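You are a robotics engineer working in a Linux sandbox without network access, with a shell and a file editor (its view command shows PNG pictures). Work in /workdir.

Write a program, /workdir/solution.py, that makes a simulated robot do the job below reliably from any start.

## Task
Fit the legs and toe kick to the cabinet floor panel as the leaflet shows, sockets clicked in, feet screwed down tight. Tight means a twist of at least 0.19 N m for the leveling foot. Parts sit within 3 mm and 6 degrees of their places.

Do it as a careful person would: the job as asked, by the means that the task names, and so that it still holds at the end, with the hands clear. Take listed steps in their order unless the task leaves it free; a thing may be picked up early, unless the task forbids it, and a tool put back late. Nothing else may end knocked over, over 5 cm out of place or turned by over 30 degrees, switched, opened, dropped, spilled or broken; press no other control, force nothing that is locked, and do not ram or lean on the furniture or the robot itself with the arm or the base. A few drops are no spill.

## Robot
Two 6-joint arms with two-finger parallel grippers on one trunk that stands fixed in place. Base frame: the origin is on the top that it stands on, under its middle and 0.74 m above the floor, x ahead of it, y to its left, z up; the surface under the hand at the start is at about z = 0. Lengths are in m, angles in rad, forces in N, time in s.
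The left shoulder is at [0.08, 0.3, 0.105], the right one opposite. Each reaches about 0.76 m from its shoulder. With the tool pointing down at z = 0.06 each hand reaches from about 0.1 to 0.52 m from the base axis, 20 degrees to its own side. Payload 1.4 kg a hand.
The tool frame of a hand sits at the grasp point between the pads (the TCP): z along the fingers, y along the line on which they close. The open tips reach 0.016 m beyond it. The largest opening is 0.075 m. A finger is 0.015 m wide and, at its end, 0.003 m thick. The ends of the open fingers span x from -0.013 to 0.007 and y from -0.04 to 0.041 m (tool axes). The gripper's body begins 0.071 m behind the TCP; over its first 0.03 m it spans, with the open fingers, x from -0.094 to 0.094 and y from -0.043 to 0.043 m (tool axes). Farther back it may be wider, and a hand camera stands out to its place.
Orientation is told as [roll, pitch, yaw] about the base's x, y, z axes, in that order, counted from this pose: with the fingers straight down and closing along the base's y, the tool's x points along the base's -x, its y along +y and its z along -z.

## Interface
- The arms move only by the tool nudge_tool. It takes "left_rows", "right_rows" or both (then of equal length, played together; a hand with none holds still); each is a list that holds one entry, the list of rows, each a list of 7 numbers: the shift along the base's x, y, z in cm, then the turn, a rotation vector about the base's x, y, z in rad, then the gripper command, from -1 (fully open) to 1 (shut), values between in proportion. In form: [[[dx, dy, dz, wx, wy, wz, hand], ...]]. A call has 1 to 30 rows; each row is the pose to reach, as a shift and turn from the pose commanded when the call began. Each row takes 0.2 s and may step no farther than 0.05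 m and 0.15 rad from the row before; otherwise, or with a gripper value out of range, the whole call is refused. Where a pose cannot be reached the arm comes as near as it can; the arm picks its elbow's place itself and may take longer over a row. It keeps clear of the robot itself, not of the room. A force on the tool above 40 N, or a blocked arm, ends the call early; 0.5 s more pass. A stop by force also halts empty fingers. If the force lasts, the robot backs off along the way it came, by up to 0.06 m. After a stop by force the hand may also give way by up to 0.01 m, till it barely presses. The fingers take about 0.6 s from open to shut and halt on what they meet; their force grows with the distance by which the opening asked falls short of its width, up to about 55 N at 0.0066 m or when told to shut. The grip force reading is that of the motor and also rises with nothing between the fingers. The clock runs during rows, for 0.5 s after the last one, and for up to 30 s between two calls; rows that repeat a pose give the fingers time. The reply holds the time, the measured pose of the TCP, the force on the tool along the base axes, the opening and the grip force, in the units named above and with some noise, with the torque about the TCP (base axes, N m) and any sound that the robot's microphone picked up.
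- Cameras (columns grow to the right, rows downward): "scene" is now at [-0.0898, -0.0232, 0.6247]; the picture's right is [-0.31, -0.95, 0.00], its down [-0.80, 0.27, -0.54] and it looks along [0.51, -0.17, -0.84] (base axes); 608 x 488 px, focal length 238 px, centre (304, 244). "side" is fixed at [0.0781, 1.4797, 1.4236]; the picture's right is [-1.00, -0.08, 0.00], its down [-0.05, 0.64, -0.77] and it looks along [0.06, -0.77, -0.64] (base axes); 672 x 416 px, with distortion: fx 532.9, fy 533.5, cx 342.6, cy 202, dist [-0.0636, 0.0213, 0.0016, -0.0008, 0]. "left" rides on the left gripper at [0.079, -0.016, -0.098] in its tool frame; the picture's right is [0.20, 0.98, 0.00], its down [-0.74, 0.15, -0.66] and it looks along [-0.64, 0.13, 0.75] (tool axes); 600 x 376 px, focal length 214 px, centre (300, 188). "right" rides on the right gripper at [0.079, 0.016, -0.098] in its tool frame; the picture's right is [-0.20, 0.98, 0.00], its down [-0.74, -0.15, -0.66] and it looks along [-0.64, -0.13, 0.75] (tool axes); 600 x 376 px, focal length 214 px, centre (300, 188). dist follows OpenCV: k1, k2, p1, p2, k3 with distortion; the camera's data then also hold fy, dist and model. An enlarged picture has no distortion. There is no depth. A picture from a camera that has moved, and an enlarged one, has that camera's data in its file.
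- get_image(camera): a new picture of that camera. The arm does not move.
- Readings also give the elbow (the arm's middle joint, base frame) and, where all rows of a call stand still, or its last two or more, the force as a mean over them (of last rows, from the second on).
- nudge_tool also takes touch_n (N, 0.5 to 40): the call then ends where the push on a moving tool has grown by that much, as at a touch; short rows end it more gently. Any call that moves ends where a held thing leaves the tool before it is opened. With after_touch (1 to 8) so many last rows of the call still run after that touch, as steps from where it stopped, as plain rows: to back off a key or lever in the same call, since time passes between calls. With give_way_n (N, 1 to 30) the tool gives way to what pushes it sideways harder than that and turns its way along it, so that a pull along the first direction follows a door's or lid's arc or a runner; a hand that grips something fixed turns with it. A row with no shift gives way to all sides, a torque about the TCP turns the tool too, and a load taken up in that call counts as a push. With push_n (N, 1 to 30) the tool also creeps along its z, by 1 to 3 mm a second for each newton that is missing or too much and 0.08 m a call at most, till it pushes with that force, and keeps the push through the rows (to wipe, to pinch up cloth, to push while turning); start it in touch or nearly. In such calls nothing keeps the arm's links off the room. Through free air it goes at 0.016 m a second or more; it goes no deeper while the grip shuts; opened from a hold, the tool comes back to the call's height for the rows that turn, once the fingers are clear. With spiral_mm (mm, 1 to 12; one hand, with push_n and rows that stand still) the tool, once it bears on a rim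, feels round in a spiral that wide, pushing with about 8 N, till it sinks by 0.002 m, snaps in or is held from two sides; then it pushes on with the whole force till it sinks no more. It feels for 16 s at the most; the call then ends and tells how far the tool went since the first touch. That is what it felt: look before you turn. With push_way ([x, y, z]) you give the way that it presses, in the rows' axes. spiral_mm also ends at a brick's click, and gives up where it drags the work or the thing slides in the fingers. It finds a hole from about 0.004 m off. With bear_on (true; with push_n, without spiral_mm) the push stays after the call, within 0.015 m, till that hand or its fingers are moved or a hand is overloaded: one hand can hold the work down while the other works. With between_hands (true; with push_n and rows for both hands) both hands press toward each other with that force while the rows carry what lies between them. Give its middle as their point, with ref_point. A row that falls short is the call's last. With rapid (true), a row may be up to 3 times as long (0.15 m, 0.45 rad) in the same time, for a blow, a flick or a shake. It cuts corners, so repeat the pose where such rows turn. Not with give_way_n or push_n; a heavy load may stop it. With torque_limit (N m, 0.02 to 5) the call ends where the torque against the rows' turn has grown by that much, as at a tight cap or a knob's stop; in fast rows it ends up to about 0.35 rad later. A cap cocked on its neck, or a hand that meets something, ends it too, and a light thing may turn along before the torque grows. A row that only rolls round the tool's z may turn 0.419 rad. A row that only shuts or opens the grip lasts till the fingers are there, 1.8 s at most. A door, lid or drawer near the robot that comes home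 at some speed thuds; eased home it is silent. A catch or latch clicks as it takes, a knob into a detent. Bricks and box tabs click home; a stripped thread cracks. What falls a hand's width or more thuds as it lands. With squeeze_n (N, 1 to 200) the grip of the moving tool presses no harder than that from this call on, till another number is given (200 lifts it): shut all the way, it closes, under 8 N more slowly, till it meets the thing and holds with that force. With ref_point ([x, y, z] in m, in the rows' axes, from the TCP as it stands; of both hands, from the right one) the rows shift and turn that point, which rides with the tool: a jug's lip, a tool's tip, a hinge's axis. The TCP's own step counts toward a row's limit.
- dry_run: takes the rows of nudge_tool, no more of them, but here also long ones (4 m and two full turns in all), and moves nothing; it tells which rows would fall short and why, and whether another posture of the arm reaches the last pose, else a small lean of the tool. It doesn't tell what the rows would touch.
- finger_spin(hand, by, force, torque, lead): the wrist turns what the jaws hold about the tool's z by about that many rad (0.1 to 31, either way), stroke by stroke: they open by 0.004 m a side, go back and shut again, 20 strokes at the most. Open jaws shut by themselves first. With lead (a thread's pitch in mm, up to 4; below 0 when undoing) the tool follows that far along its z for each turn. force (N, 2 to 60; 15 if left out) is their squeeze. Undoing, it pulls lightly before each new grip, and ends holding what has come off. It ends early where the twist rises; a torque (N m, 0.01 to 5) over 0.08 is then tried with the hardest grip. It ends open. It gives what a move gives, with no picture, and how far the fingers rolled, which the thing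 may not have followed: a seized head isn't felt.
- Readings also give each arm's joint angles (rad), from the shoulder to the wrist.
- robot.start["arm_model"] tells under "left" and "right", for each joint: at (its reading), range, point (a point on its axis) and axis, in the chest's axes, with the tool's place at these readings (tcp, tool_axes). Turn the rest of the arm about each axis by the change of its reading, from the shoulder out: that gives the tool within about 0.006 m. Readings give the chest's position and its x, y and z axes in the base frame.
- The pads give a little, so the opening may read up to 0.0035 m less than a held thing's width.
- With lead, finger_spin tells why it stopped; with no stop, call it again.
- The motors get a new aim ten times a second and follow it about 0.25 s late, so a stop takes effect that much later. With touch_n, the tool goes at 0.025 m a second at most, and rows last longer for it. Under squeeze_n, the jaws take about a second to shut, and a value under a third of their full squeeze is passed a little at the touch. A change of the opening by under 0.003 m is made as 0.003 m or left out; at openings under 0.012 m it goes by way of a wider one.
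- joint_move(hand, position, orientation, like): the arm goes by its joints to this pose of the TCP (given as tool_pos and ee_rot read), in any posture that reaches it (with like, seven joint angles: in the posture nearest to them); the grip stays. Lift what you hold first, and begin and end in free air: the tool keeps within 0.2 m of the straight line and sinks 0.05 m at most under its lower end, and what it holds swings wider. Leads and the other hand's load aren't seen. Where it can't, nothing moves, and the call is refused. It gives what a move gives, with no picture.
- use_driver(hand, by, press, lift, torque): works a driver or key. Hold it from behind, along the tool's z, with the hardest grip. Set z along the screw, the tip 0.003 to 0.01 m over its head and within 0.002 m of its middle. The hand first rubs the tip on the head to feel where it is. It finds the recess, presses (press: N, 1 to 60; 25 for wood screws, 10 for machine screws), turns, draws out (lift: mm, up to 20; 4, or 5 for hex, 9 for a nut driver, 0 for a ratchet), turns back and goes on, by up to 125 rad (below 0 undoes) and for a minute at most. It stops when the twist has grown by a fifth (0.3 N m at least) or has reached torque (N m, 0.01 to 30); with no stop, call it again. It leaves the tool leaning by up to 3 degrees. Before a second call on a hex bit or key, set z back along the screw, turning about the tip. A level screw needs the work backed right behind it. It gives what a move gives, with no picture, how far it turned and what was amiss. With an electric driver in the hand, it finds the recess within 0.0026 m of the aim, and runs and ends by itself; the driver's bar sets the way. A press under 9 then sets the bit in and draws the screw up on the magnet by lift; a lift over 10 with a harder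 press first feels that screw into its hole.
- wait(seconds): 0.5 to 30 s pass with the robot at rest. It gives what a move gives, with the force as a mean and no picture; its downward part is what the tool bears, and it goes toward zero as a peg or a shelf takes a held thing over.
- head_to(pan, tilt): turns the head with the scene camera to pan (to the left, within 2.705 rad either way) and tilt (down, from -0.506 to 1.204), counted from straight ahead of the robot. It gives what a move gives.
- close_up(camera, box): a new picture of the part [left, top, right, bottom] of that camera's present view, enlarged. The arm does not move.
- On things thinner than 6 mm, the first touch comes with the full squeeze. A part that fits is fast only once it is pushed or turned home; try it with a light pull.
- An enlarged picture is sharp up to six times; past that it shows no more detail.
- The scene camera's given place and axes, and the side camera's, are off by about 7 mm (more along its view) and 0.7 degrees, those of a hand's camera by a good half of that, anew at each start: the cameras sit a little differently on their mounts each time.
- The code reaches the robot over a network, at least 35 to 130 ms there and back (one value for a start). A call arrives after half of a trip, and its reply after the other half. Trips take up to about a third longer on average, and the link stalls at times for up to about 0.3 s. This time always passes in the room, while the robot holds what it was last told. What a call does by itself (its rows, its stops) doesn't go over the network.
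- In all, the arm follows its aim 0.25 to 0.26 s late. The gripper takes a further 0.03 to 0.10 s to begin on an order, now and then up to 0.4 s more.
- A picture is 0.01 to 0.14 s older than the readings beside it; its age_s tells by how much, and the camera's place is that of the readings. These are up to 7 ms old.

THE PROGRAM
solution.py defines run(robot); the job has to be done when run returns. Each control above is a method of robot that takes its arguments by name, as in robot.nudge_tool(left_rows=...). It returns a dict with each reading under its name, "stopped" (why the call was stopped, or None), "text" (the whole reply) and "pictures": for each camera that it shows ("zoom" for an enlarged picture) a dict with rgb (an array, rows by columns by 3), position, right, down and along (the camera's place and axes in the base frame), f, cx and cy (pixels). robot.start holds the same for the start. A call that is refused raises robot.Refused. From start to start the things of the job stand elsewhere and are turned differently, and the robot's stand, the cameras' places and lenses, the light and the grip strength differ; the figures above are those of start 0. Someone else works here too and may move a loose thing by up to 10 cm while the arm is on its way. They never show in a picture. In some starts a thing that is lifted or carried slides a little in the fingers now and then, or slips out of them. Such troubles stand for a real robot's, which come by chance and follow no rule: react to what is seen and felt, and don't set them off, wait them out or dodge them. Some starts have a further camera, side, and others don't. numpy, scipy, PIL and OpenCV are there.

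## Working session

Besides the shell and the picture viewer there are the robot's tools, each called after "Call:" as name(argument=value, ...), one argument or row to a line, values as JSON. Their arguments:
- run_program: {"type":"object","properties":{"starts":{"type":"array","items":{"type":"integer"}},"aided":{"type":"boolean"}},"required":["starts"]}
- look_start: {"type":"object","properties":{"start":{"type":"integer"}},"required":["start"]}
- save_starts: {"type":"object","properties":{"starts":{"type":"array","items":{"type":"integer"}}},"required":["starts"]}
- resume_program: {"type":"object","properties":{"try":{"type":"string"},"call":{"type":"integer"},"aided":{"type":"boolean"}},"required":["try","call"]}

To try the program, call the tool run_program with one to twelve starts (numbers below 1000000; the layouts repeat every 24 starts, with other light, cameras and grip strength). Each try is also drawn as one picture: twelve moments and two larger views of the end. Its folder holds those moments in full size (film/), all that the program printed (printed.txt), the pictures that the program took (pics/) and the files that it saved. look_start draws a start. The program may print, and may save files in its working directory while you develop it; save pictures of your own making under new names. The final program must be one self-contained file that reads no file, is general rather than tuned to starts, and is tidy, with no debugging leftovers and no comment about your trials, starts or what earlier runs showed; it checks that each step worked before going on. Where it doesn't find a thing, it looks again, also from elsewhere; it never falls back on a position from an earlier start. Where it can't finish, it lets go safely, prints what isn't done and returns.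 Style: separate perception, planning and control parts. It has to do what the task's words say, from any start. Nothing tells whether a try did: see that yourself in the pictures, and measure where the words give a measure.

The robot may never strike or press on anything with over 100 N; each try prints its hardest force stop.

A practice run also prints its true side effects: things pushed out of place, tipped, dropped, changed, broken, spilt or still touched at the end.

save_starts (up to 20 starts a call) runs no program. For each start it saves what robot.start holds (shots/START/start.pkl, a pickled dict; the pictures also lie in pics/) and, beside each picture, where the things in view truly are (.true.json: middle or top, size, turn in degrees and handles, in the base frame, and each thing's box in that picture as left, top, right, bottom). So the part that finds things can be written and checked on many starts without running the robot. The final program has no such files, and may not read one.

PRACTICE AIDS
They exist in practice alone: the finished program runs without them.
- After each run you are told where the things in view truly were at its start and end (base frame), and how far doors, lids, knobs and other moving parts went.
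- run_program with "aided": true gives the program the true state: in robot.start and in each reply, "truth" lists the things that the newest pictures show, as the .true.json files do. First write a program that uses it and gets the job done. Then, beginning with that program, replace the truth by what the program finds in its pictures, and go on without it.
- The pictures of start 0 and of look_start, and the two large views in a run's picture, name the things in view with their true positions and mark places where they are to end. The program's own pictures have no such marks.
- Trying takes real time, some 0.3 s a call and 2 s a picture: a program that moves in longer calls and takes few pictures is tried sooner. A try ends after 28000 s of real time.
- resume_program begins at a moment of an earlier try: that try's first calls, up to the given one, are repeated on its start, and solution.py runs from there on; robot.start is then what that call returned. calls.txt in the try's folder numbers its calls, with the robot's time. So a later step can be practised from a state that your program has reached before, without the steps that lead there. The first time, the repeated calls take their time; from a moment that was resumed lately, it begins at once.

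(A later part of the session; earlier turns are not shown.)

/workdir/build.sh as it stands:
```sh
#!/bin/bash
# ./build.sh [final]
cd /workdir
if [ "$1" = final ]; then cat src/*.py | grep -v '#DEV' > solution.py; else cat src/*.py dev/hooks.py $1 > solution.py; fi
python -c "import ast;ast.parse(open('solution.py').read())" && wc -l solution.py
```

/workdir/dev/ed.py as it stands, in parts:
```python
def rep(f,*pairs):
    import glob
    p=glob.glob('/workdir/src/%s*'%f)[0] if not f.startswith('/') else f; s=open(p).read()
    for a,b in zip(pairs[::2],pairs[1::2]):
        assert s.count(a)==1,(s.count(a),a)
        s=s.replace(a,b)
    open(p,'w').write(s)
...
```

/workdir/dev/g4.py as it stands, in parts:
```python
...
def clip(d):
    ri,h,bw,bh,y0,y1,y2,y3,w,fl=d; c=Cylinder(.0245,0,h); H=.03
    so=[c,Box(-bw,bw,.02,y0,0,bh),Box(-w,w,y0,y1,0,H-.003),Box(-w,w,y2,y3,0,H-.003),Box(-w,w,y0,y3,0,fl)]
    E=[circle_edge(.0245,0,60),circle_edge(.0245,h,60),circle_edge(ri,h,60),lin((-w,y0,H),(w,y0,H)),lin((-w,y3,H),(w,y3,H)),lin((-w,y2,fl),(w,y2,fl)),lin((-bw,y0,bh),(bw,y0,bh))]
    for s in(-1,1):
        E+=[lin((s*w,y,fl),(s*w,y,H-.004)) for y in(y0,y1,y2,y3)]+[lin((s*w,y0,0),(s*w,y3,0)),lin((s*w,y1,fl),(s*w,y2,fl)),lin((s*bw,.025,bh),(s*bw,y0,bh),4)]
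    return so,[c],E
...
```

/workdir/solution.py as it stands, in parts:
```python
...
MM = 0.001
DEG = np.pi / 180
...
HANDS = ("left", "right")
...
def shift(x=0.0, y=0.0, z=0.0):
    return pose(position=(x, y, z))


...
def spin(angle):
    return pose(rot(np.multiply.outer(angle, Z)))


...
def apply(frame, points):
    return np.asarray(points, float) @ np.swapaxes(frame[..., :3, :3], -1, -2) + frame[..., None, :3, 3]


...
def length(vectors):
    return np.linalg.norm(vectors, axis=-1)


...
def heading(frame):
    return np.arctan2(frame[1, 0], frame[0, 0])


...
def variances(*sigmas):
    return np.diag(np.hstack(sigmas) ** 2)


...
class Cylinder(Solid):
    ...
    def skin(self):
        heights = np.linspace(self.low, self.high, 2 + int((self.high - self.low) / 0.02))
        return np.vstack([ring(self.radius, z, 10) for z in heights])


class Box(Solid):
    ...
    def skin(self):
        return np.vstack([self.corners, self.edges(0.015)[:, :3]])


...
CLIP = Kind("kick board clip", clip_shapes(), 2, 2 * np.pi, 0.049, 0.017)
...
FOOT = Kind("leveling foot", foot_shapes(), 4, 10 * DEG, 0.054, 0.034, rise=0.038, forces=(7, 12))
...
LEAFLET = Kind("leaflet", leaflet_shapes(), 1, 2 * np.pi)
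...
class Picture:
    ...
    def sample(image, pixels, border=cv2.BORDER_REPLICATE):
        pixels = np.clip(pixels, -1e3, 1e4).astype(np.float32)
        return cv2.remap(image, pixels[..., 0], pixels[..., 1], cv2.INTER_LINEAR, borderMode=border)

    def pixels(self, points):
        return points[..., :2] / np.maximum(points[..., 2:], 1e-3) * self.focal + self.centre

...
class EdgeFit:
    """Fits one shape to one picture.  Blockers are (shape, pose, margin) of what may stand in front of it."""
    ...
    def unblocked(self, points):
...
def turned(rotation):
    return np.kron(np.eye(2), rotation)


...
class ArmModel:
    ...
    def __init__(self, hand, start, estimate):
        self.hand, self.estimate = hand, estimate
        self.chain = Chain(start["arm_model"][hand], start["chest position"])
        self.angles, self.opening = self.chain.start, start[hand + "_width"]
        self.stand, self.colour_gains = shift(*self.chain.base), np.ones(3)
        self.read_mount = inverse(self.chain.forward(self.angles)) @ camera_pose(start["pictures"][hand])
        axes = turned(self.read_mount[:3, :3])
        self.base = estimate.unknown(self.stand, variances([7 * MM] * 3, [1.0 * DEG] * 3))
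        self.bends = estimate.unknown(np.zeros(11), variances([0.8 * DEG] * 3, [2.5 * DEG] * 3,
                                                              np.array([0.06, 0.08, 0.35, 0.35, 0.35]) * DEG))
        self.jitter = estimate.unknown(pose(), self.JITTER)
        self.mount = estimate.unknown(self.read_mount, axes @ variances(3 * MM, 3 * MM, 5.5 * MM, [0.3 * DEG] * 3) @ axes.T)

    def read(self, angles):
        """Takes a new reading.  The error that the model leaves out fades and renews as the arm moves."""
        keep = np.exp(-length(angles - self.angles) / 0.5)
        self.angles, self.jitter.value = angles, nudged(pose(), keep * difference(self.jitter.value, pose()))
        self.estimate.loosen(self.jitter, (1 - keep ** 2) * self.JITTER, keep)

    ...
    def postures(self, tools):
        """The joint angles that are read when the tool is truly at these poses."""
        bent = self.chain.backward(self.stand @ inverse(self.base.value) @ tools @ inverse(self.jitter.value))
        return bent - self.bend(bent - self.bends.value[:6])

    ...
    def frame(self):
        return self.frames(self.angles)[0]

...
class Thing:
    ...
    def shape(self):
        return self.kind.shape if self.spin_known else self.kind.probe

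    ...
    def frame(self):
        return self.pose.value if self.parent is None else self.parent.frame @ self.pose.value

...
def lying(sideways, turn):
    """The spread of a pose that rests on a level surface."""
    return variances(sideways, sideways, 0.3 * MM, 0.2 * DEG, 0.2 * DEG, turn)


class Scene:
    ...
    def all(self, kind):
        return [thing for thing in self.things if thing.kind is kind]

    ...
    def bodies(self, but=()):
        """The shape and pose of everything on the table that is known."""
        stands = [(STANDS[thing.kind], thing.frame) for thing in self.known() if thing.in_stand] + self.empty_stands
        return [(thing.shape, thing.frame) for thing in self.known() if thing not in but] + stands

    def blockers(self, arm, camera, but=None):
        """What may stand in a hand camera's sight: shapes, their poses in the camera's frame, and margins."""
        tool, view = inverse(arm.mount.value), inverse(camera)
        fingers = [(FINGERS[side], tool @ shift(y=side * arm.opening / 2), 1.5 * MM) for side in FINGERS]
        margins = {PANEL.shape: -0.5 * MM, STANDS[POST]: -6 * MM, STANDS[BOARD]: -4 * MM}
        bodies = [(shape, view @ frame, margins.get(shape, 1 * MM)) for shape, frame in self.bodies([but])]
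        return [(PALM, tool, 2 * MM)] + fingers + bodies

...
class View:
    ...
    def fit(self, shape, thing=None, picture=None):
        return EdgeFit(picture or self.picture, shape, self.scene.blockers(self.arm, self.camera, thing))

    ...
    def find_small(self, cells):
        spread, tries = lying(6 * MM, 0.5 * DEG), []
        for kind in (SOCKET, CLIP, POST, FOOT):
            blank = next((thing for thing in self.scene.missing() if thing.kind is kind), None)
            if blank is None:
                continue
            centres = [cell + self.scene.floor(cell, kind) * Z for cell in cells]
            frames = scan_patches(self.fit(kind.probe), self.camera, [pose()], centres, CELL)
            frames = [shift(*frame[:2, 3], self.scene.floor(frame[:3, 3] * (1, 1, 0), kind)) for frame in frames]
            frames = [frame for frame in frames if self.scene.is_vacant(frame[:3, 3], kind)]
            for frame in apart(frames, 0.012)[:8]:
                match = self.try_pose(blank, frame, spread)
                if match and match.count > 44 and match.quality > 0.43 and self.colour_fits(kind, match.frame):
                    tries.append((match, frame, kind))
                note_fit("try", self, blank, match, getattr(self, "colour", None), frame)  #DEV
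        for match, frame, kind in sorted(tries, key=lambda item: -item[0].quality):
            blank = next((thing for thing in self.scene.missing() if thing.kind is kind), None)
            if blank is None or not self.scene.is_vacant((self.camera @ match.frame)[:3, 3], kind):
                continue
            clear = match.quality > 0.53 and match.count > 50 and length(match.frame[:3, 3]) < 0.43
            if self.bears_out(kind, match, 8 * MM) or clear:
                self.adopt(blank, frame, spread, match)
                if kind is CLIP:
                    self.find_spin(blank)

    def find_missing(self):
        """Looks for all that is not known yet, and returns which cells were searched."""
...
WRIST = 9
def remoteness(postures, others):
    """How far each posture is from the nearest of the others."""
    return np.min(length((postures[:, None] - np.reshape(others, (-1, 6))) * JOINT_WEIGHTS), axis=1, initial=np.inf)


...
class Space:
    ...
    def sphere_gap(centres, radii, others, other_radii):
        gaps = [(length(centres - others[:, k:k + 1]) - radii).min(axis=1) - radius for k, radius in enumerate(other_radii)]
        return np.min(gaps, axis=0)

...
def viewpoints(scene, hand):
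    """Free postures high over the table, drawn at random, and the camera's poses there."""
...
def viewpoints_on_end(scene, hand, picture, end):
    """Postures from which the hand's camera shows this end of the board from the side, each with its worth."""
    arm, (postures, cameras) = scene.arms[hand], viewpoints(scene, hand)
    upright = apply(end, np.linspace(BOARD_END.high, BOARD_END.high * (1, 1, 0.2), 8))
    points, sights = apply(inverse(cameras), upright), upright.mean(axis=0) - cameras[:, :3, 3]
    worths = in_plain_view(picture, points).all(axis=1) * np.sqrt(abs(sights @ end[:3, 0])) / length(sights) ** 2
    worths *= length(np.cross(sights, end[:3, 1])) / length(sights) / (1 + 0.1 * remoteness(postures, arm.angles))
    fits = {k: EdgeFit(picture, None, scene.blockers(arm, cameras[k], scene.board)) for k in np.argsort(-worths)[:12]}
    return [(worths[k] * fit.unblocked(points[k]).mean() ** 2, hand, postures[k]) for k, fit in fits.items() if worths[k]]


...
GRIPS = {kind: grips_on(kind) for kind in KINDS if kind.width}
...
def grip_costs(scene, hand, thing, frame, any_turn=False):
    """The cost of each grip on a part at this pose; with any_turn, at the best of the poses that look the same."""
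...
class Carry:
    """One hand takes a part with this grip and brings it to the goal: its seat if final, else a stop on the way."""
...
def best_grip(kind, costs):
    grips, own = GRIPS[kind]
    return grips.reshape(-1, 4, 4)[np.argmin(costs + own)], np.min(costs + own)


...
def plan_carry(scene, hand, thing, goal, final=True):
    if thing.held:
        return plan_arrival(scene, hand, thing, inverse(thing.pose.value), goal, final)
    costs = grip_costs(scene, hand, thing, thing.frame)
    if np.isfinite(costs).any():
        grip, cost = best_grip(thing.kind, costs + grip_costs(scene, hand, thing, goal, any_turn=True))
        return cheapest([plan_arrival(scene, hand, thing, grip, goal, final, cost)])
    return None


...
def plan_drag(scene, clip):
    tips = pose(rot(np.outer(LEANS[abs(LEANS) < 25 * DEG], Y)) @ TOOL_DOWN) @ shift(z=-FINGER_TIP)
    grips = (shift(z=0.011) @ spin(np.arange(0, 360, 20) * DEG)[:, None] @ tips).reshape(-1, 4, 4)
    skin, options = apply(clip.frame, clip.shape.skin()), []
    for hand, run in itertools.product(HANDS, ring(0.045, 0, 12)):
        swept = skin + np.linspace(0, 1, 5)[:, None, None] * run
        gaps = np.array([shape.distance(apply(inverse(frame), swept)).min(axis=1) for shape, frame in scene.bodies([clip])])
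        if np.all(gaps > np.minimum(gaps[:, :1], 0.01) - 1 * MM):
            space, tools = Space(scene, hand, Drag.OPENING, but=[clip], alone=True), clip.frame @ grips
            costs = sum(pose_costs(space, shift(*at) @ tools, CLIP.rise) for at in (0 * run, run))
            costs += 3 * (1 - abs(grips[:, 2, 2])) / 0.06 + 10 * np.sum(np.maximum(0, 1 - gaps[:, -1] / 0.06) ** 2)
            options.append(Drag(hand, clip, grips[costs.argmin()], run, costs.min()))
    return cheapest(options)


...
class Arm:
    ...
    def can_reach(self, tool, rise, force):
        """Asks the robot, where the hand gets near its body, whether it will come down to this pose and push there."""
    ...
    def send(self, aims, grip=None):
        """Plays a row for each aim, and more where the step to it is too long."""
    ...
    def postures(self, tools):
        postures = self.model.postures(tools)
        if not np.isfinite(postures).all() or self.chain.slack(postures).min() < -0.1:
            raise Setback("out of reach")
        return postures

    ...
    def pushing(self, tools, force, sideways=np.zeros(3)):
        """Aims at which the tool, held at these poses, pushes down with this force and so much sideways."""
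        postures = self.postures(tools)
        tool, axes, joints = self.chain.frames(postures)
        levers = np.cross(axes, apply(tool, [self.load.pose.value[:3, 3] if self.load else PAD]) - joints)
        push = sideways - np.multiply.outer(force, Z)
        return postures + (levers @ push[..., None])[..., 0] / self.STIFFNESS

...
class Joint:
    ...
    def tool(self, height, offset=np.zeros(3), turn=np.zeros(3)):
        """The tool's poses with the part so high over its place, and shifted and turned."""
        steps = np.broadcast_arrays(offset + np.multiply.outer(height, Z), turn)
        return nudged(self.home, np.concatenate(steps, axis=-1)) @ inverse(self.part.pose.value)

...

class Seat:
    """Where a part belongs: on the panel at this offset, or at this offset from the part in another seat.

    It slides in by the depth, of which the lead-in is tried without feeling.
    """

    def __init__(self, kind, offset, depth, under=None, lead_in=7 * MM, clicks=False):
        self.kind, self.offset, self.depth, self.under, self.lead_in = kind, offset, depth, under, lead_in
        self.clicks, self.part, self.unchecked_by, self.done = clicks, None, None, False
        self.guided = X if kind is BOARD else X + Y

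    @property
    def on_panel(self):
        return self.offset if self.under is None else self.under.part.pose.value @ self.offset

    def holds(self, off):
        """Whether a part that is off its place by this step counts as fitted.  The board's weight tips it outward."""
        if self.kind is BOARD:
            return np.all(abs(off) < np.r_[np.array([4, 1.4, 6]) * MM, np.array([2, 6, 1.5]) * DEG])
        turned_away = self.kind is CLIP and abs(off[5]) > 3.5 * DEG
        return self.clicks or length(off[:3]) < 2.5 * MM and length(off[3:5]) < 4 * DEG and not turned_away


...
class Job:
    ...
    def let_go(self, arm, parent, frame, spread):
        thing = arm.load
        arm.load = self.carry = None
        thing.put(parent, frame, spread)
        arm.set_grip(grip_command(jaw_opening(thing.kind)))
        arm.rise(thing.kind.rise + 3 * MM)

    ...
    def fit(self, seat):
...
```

```bash
cd /workdir; ./build.sh final; awk 'length>120 {print FILENAME":"FNR": "length}' src/*.py | while read l; do f=${l%%:*}; n=$(echo $l | cut -d: -f2); sed -n ${n}p $f | grep -v '#DEV' | sed "s|^|$f:$n: |"; done; python -m pyflakes solution.py 2>&1 | head; python - <<'E'
import re,ast,collections
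s=open('/workdir/solution.py').read()
t=ast.parse(s)
words=collections.Counter(re.findall(r'[A-Za-z_]\w*',s))
names=set()
for n in ast.walk(t):
    if isinstance(n,(ast.FunctionDef,ast.ClassDef)): names.add(n.name)
    if isinstance(n,ast.Name) and isinstance(n.ctx,ast.Store): names.add(n.id)
    if isinstance(n,ast.Attribute) and isinstance(n.ctx,ast.Store): names.add(n.attr)
    if isinstance(n,ast.arg): names.add(n.arg)
print([n for n in names if words[n]<2])
E
grep -l LOST runs/*/out.txt | while read f; do echo $f; grep -B6 -A1 LOST $f | cut -c1-200; done
```

```text
2376 solution.py
src/20_parts.py:155:     finger = [(0.016, 0.0025, (-0.003, 0.004)), (0.006, 0.003, (-0.011, 0.003)), (-0.004, 0.004, (-0.02, -0.009, 0.002)),
src/20_parts.py:161:     spheres += [(x, y, z, 0.021) for x, z in ((0.083, -0.105), (0.055, -0.125), (0.02, -0.135)) for y in (-0.014, 0.014)]
src/40_vision.py:75:         least = np.maximum(0.7 * self.noise * self.sample(self.light, pixels[:, None]), 0.25 * here.max(axis=1)[:, None])
src/50_filter.py:116:         self.mount = estimate.unknown(self.read_mount, axes @ variances(3 * MM, 3 * MM, 5.5 * MM, [0.3 * DEG] * 3) @ axes.T)
src/55_scene.py:111:         doubt = max(1, length(match.frame[:3, 3]) / 0.22) * (20 if thing.kind is LEAFLET else 1 if match.quality > 0.5 else 4)
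src/55_scene.py:150:             if other and other.count > 45 and other.quality > max(0.48 if small else 0.58, seen and match.quality + 0.09):
src/55_scene.py:267:         return orange > 0.17 if kind is CLIP else orange < 0.17 and (darkness > 0.55 if kind is FOOT else darkness < 1.5)
src/60_planning.py:59:         return np.min(gaps + [self.sphere_gap(centres[:, WRIST + 2:], radii[WRIST + 2:], centres[:, :3], radii[:3])], axis=0)
src/60_planning.py:71:         gaps = [(length(centres - others[:, k:k + 1]) - radii).min(axis=1) - radius for k, radius in enumerate(other_radii)]
src/60_planning.py:162:     effort = (1 + 0.15 * remoteness(postures, arm.angles)) / np.clip(remoteness(postures, scene.viewpoints[hand]), 0.1, 0.6)
src/60_planning.py:176:     return [(worths[k] * fit.unblocked(points[k]).mean() ** 2, hand, postures[k]) for k, fit in fits.items() if worths[k]]
src/65_grips.py:95:     return Carry(hand, thing, grip, goals.reshape(-1, 4, 4)[costs.argmin()], cost, final) if np.isfinite(costs).any() else None
src/65_grips.py:138:                 options.append(Carry(first, thing, grip, stop, 3 + max(cost, onward) + 0.3 * min(cost, onward), final=False))
src/65_grips.py:158:         gaps = np.array([shape.distance(apply(inverse(frame), swept)).min(axis=1) for shape, frame in scene.bodies([clip])])
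src/65_grips.py:168:     return min((grip_costs(scene, hand, thing, thing.frame) + GRIPS[thing.kind][1]).min() for hand in HANDS) > 7 + scene.whim
src/75_joints.py:63:             arm.send(arm.pushing(self.tool(self.height - np.array([0, 1, 2, 2]) * MM, self.offset), np.array([3, 5, 5, 5])))
src/80_job.py:185:             if all(self.arms[plan.hand].can_reach(tool, kind.rise, push) for tool, push in zip(plan.tools, plan.pushes)):
src/80_job.py:246:         self.let_go(arm, None, shift(*thing.frame[:2, 3], stop[2, 3]) @ spin(heading(thing.frame)), lying(1.5 * MM, 2 * DEG))
src/80_job.py:360:             except (Setback, self.robot.Refused, ArithmeticError, LookupError, TypeError, ValueError, cv2.error) as setback:
python3.13: No module named pyflakes
['__matmul__']
runs/036_start35/out.txt
[191 476s]   move left t 339.6 tool [342.4 352.2  20. ] lead [ -2 -31 -44  81   2   0] F [-0.6, -0.5, 2.4] T [-0.01, 0.07, -0.03] w 0.065  
[191 476s] pick miss [ 0.59 -0.77 -0.36  1.63  0.64 -3.78] [ 1.48 -0.27  4.77  0.35 -5.05 -0.79]
[192 478s]   move left t 341.3 tool [342.6 352.4  19.2] lead [-3  7  9 -8 -1  0] F [-0.5, -0.1, 2.3] T [0.03, 0.08, -0.02] w 0.0477  
[192 478s] gripped 0.0477 0.049
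[193 480s]   move left t 343.3 tool [340.3 351.6  61.8] lead [  -4   68  132 -207    0    0] F [-0.7, 0.3, -0.4] T [0.0, 0.02, -0.02] w 0.0  STOP row 4 (left hand): the held thing left the tool; the c
[193 480s] SETBACK stopped in row 4 (left hand): the held thing left the tool; the commanded pose is now the measured one 
[193 480s] LOST kick board clip 0.0
[194 480s]   move left t 344.5 tool [340.3 351.6  61.9] lead [ 0 -1  1 -2  0 -1] F [-0.2, -1.1, 0.3] T [0.0, 0.0, 0.01] w 0.0198  
runs/037_start51/out.txt
[411 1240s]   move right t 697.8 tool [364.7  79.7  63. ] lead [  0   0 -89  91   0  -1] F [2.2, 4.0, 1.6] T [-0.09, 0.04, -0.02] w 0.0357  
[411 1240s] pick miss [ 0.06 -0.06 -0.48  1.82 -7.59 -2.54] [0.17 0.25 2.61 1.74 1.51 1.34]
[412 1242s]   move right t 699.0 tool [364.8  79.5  62.6] lead [ 1  4  2 -2  0  1] F [0.9, 3.2, 2.4] T [-0.12, 0.14, -0.05] w 0.0118  
[412 1242s] gripped 0.0118 0.012
[413 1244s]   move right t 700.9 tool [364.7  80.5 109.5] lead [   2   -5  204 -190    6   -1] F [-0.1, -0.1, 0.3] T [-0.02, 0.0, 0.0] w 0.0  STOP row 4 (right hand): the held thing left the tool; the
[413 1244s] SETBACK stopped in row 4 (right hand): the held thing left the tool; the commanded pose is now the measured one 
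[413 1244s] LOST toe kick board 0.0
[414 1245s]   move right t 702.0 tool [364.8  80.4 109.4] lead [ 0  0 -1  1  0  0] F [-0.1, 0.3, 1.3] T [0.0, 0.03, -0.03] w 0.02  
runs/046_start1081/out.txt
[266 665s]   move right t 506.2 tool [ 97.2 -80.7  24.4] lead [ -1 -25 -56  84   2   2] F [-0.5, 0.2, 3.1] T [-0.1, 0.02, 0.0] w 0.0643  
[266 665s] pick miss [ 0.82  0.92  1.54  5.7  -1.2   1.86] [-0.11  0.29  4.11  2.6   1.56  2.65]
[267 666s]   move right t 507.5 tool [ 97.3 -81.3  22.7] lead [  3   5   7 -12   4   4] F [-1.1, 0.7, 2.7] T [-0.01, -0.11, -0.03] w 0.046  
[267 666s] gripped 0.046 0.049
[268 668s]   move right t 509.5 tool [ 97.4 -81.8  65. ] lead [   6   51  137 -200    2    9] F [-0.9, -0.2, 0.3] T [-0.02, -0.02, 0.0] w 0.0  STOP row 4 (right hand): the held thing left the tool; th
[268 668s] SETBACK stopped in row 4 (right hand): the held thing left the tool; the commanded pose is now the measured one 
[268 668s] LOST kick board clip 0.0
[269 669s]   move right t 510.8 tool [ 97.3 -81.9  65.1] lead [0 1 0 0 0 0] F [0.0, 1.1, 0.7] T [-0.02, -0.01, -0.02] w 0.02  
```

```bash
cd /workdir; cp -r src src_bak_5; cat dev/ed.py; cat > dev/x.py <<'E'
from ed import *
rep('20','''    finger = [(0.016, 0.0025, (-0.003, 0.004)), (0.006, 0.003, (-0.011, 0.003)), (-0.004, 0.004, (-0.02, -0.009, 0.002)),
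              (-0.017, 0.006, (-0.029, -0.015, 0.0)), (-0.033, 0.0095, (-0.04, -0.022, -0.004)),
              (-0.052, 0.013, (-0.056, -0.034, -0.007)), (-0.065, 0.011, (-0.08,))]
''','''    finger = [(0.016, 0.0025, (-0.003, 0.004)), (0.006, 0.003, (-0.011, 0.003)),
              (-0.004, 0.004, (-0.02, -0.009, 0.002)), (-0.017, 0.006, (-0.029, -0.015, 0.0)),
              (-0.033, 0.0095, (-0.04, -0.022, -0.004)), (-0.052, 0.013, (-0.056, -0.034, -0.007)),
              (-0.065, 0.011, (-0.08,))]
    camera = [(0.083, -0.105), (0.055, -0.125), (0.02, -0.135)]
''','''    spheres += [(x, y, z, 0.021) for x, z in ((0.083, -0.105), (0.055, -0.125), (0.02, -0.135)) for y in (-0.014, 0.014)]
''','''    spheres += [(x, y, z, 0.021) for x, z in camera for y in (-0.014, 0.014)]
''')
rep('40','''        least = np.maximum(0.7 * self.noise * self.sample(self.light, pixels[:, None]), 0.25 * here.max(axis=1)[:, None])
''','''        grain = self.noise * self.sample(self.light, pixels[:, None])
        least = np.maximum(0.7 * grain, 0.25 * here.max(axis=1)[:, None])
''')
rep('50','''        axes = turned(self.read_mount[:3, :3])
''','''        axes, mount_spread = turned(self.read_mount[:3, :3]), variances(3 * MM, 3 * MM, 5.5 * MM, [0.3 * DEG] * 3)
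''','''axes @ variances(3 * MM, 3 * MM, 5.5 * MM, [0.3 * DEG] * 3) @ axes.T)''','''axes @ mount_spread @ axes.T)''')
rep('55','''        doubt = max(1, length(match.frame[:3, 3]) / 0.22) * (20 if thing.kind is LEAFLET else 1 if match.quality > 0.5 else 4)
''','''        doubt = 20 if thing.kind is LEAFLET else 1 if match.quality > 0.5 else 4
        doubt *= max(1, length(match.frame[:3, 3]) / 0.22)
''','''            if other and other.count > 45 and other.quality > max(0.48 if small else 0.58, seen and match.quality + 0.09):
''','''            to_beat = max(0.48 if small else 0.58, match.quality + 0.09 if seen else 0)
            if other and other.count > 45 and other.quality > to_beat:
''','''        return orange > 0.17 if kind is CLIP else orange < 0.17 and (darkness > 0.55 if kind is FOOT else darkness < 1.5)
''','''        if kind is CLIP:
            return orange > 0.17
        return orange < 0.17 and (darkness > 0.55 if kind is FOOT else darkness < 1.5)
''')
rep('60','''        return np.min(gaps + [self.sphere_gap(centres[:, WRIST + 2:], radii[WRIST + 2:], centres[:, :3], radii[:3])], axis=0)
''','''        gaps.append(self.sphere_gap(centres[:, WRIST + 2:], radii[WRIST + 2:], centres[:, :3], radii[:3]))
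        return np.min(gaps, axis=0)
''','''        gaps = [(length(centres - others[:, k:k + 1]) - radii).min(axis=1) - radius for k, radius in enumerate(other_radii)]
        return np.min(gaps, axis=0)
''','''        gaps = [length(centres - others[:, k:k + 1]) - radii - radius for k, radius in enumerate(other_radii)]
        return np.min(gaps, axis=(0, 2))
''','''    effort = (1 + 0.15 * remoteness(postures, arm.angles)) / np.clip(remoteness(postures, scene.viewpoints[hand]), 0.1, 0.6)
''','''    novelty = np.clip(remoteness(postures, scene.viewpoints[hand]), 0.1, 0.6)
    effort = (1 + 0.15 * remoteness(postures, arm.angles)) / novelty
''','''    fits = {k: EdgeFit(picture, None, scene.blockers(arm, cameras[k], scene.board)) for k in np.argsort(-worths)[:12]}
    return [(worths[k] * fit.unblocked(points[k]).mean() ** 2, hand, postures[k]) for k, fit in fits.items() if worths[k]]
''','''    likely = [k for k in np.argsort(-worths)[:12] if worths[k]]
    shown = [EdgeFit(picture, None, scene.blockers(arm, cameras[k], scene.board)).unblocked(points[k]) for k in likely]
    return [(worths[k] * share.mean() ** 2, hand, postures[k]) for k, share in zip(likely, shown)]
''')
rep('65','''    return Carry(hand, thing, grip, goals.reshape(-1, 4, 4)[costs.argmin()], cost, final) if np.isfinite(costs).any() else None
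''','''    if np.isfinite(costs).any():
        return Carry(hand, thing, grip, goals.reshape(-1, 4, 4)[costs.argmin()], cost, final)
    return None
''','''                options.append(Carry(first, thing, grip, stop, 3 + max(cost, onward) + 0.3 * min(cost, onward), final=False))
''','''                both = 3 + max(cost, onward) + 0.3 * min(cost, onward)
                options.append(Carry(first, thing, grip, stop, both, final=False))
''','''    skin, options = apply(clip.frame, clip.shape.skin()), []
''','''    skin, others, options = apply(clip.frame, clip.shape.skin()), scene.bodies(but=[clip]), []
''','''for shape, frame in scene.bodies([clip])])''','''for shape, frame in others])''',
'''    return min((grip_costs(scene, hand, thing, thing.frame) + GRIPS[thing.kind][1]).min() for hand in HANDS) > 7 + scene.whim
''','''    costs = [best_grip(thing.kind, grip_costs(scene, hand, thing, thing.frame))[1] for hand in HANDS]
    return min(costs) > 7 + scene.whim
''')
rep('75','''            arm.send(arm.pushing(self.tool(self.height - np.array([0, 1, 2, 2]) * MM, self.offset), np.array([3, 5, 5, 5])))
''','''            heights = self.height - np.array([0, 1, 2, 2]) * MM
            arm.send(arm.pushing(self.tool(heights, self.offset), np.array([3, 5, 5, 5])))
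''')
rep('80','''            if all(self.arms[plan.hand].can_reach(tool, kind.rise, push) for tool, push in zip(plan.tools, plan.pushes)):
''','''            arm = self.arms[plan.hand]
            if all(arm.can_reach(tool, kind.rise, push) for tool, push in zip(plan.tools, plan.pushes)):
''','''        self.let_go(arm, None, shift(*thing.frame[:2, 3], stop[2, 3]) @ spin(heading(thing.frame)), lying(1.5 * MM, 2 * DEG))
''','''        standing = shift(*thing.frame[:2, 3], stop[2, 3]) @ spin(heading(thing.frame))
        self.let_go(arm, None, standing, lying(1.5 * MM, 2 * DEG))
''','''            except (Setback, self.robot.Refused, ArithmeticError, LookupError, TypeError, ValueError, cv2.error) as setback:
''','''            except (Setback, self.robot.Refused, *FAILED_RECKONING) as setback:
''','''class Seat:
''','''FAILED_RECKONING = (ArithmeticError, LookupError, TypeError, ValueError, cv2.error)


class Seat:
''')
E
cd dev; python x.py; cd ..; ./build.sh final; awk 'length>120' solution.py; ./build.sh; cat show.sh
```

```text
def rep(f,*pairs):
    import glob
    p=glob.glob('/workdir/src/%s*'%f)[0] if not f.startswith('/') else f; s=open(p).read()
    for a,b in zip(pairs[::2],pairs[1::2]):
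        assert s.count(a)==1,(s.count(a),a)
        s=s.replace(a,b)
    open(p,'w').write(s)
def cut(f,start,end,new):
    import glob
    p=glob.glob('/workdir/src/%s*'%f)[0]; s=open(p).read()
    assert s.count(start)==1,(s.count(start),start)
    a=s.index(start); b=s.index(end,a+1) if end else len(s)
    open(p,'w').write(s[:a]+new+s[b:])
2396 solution.py
2504 solution.py
#!/bin/bash
grep -vE "${2:-track}" runs/$1/out.txt | sed "s/'name': //; s/'size': \[[^]]*\], //; s/move left/L/; s/move right/R/; s/'foot_top_z'/z/; s/the force on the tool changed by as m.*asked//;s/  */ /g" | cut -c1-${3:-260}
```

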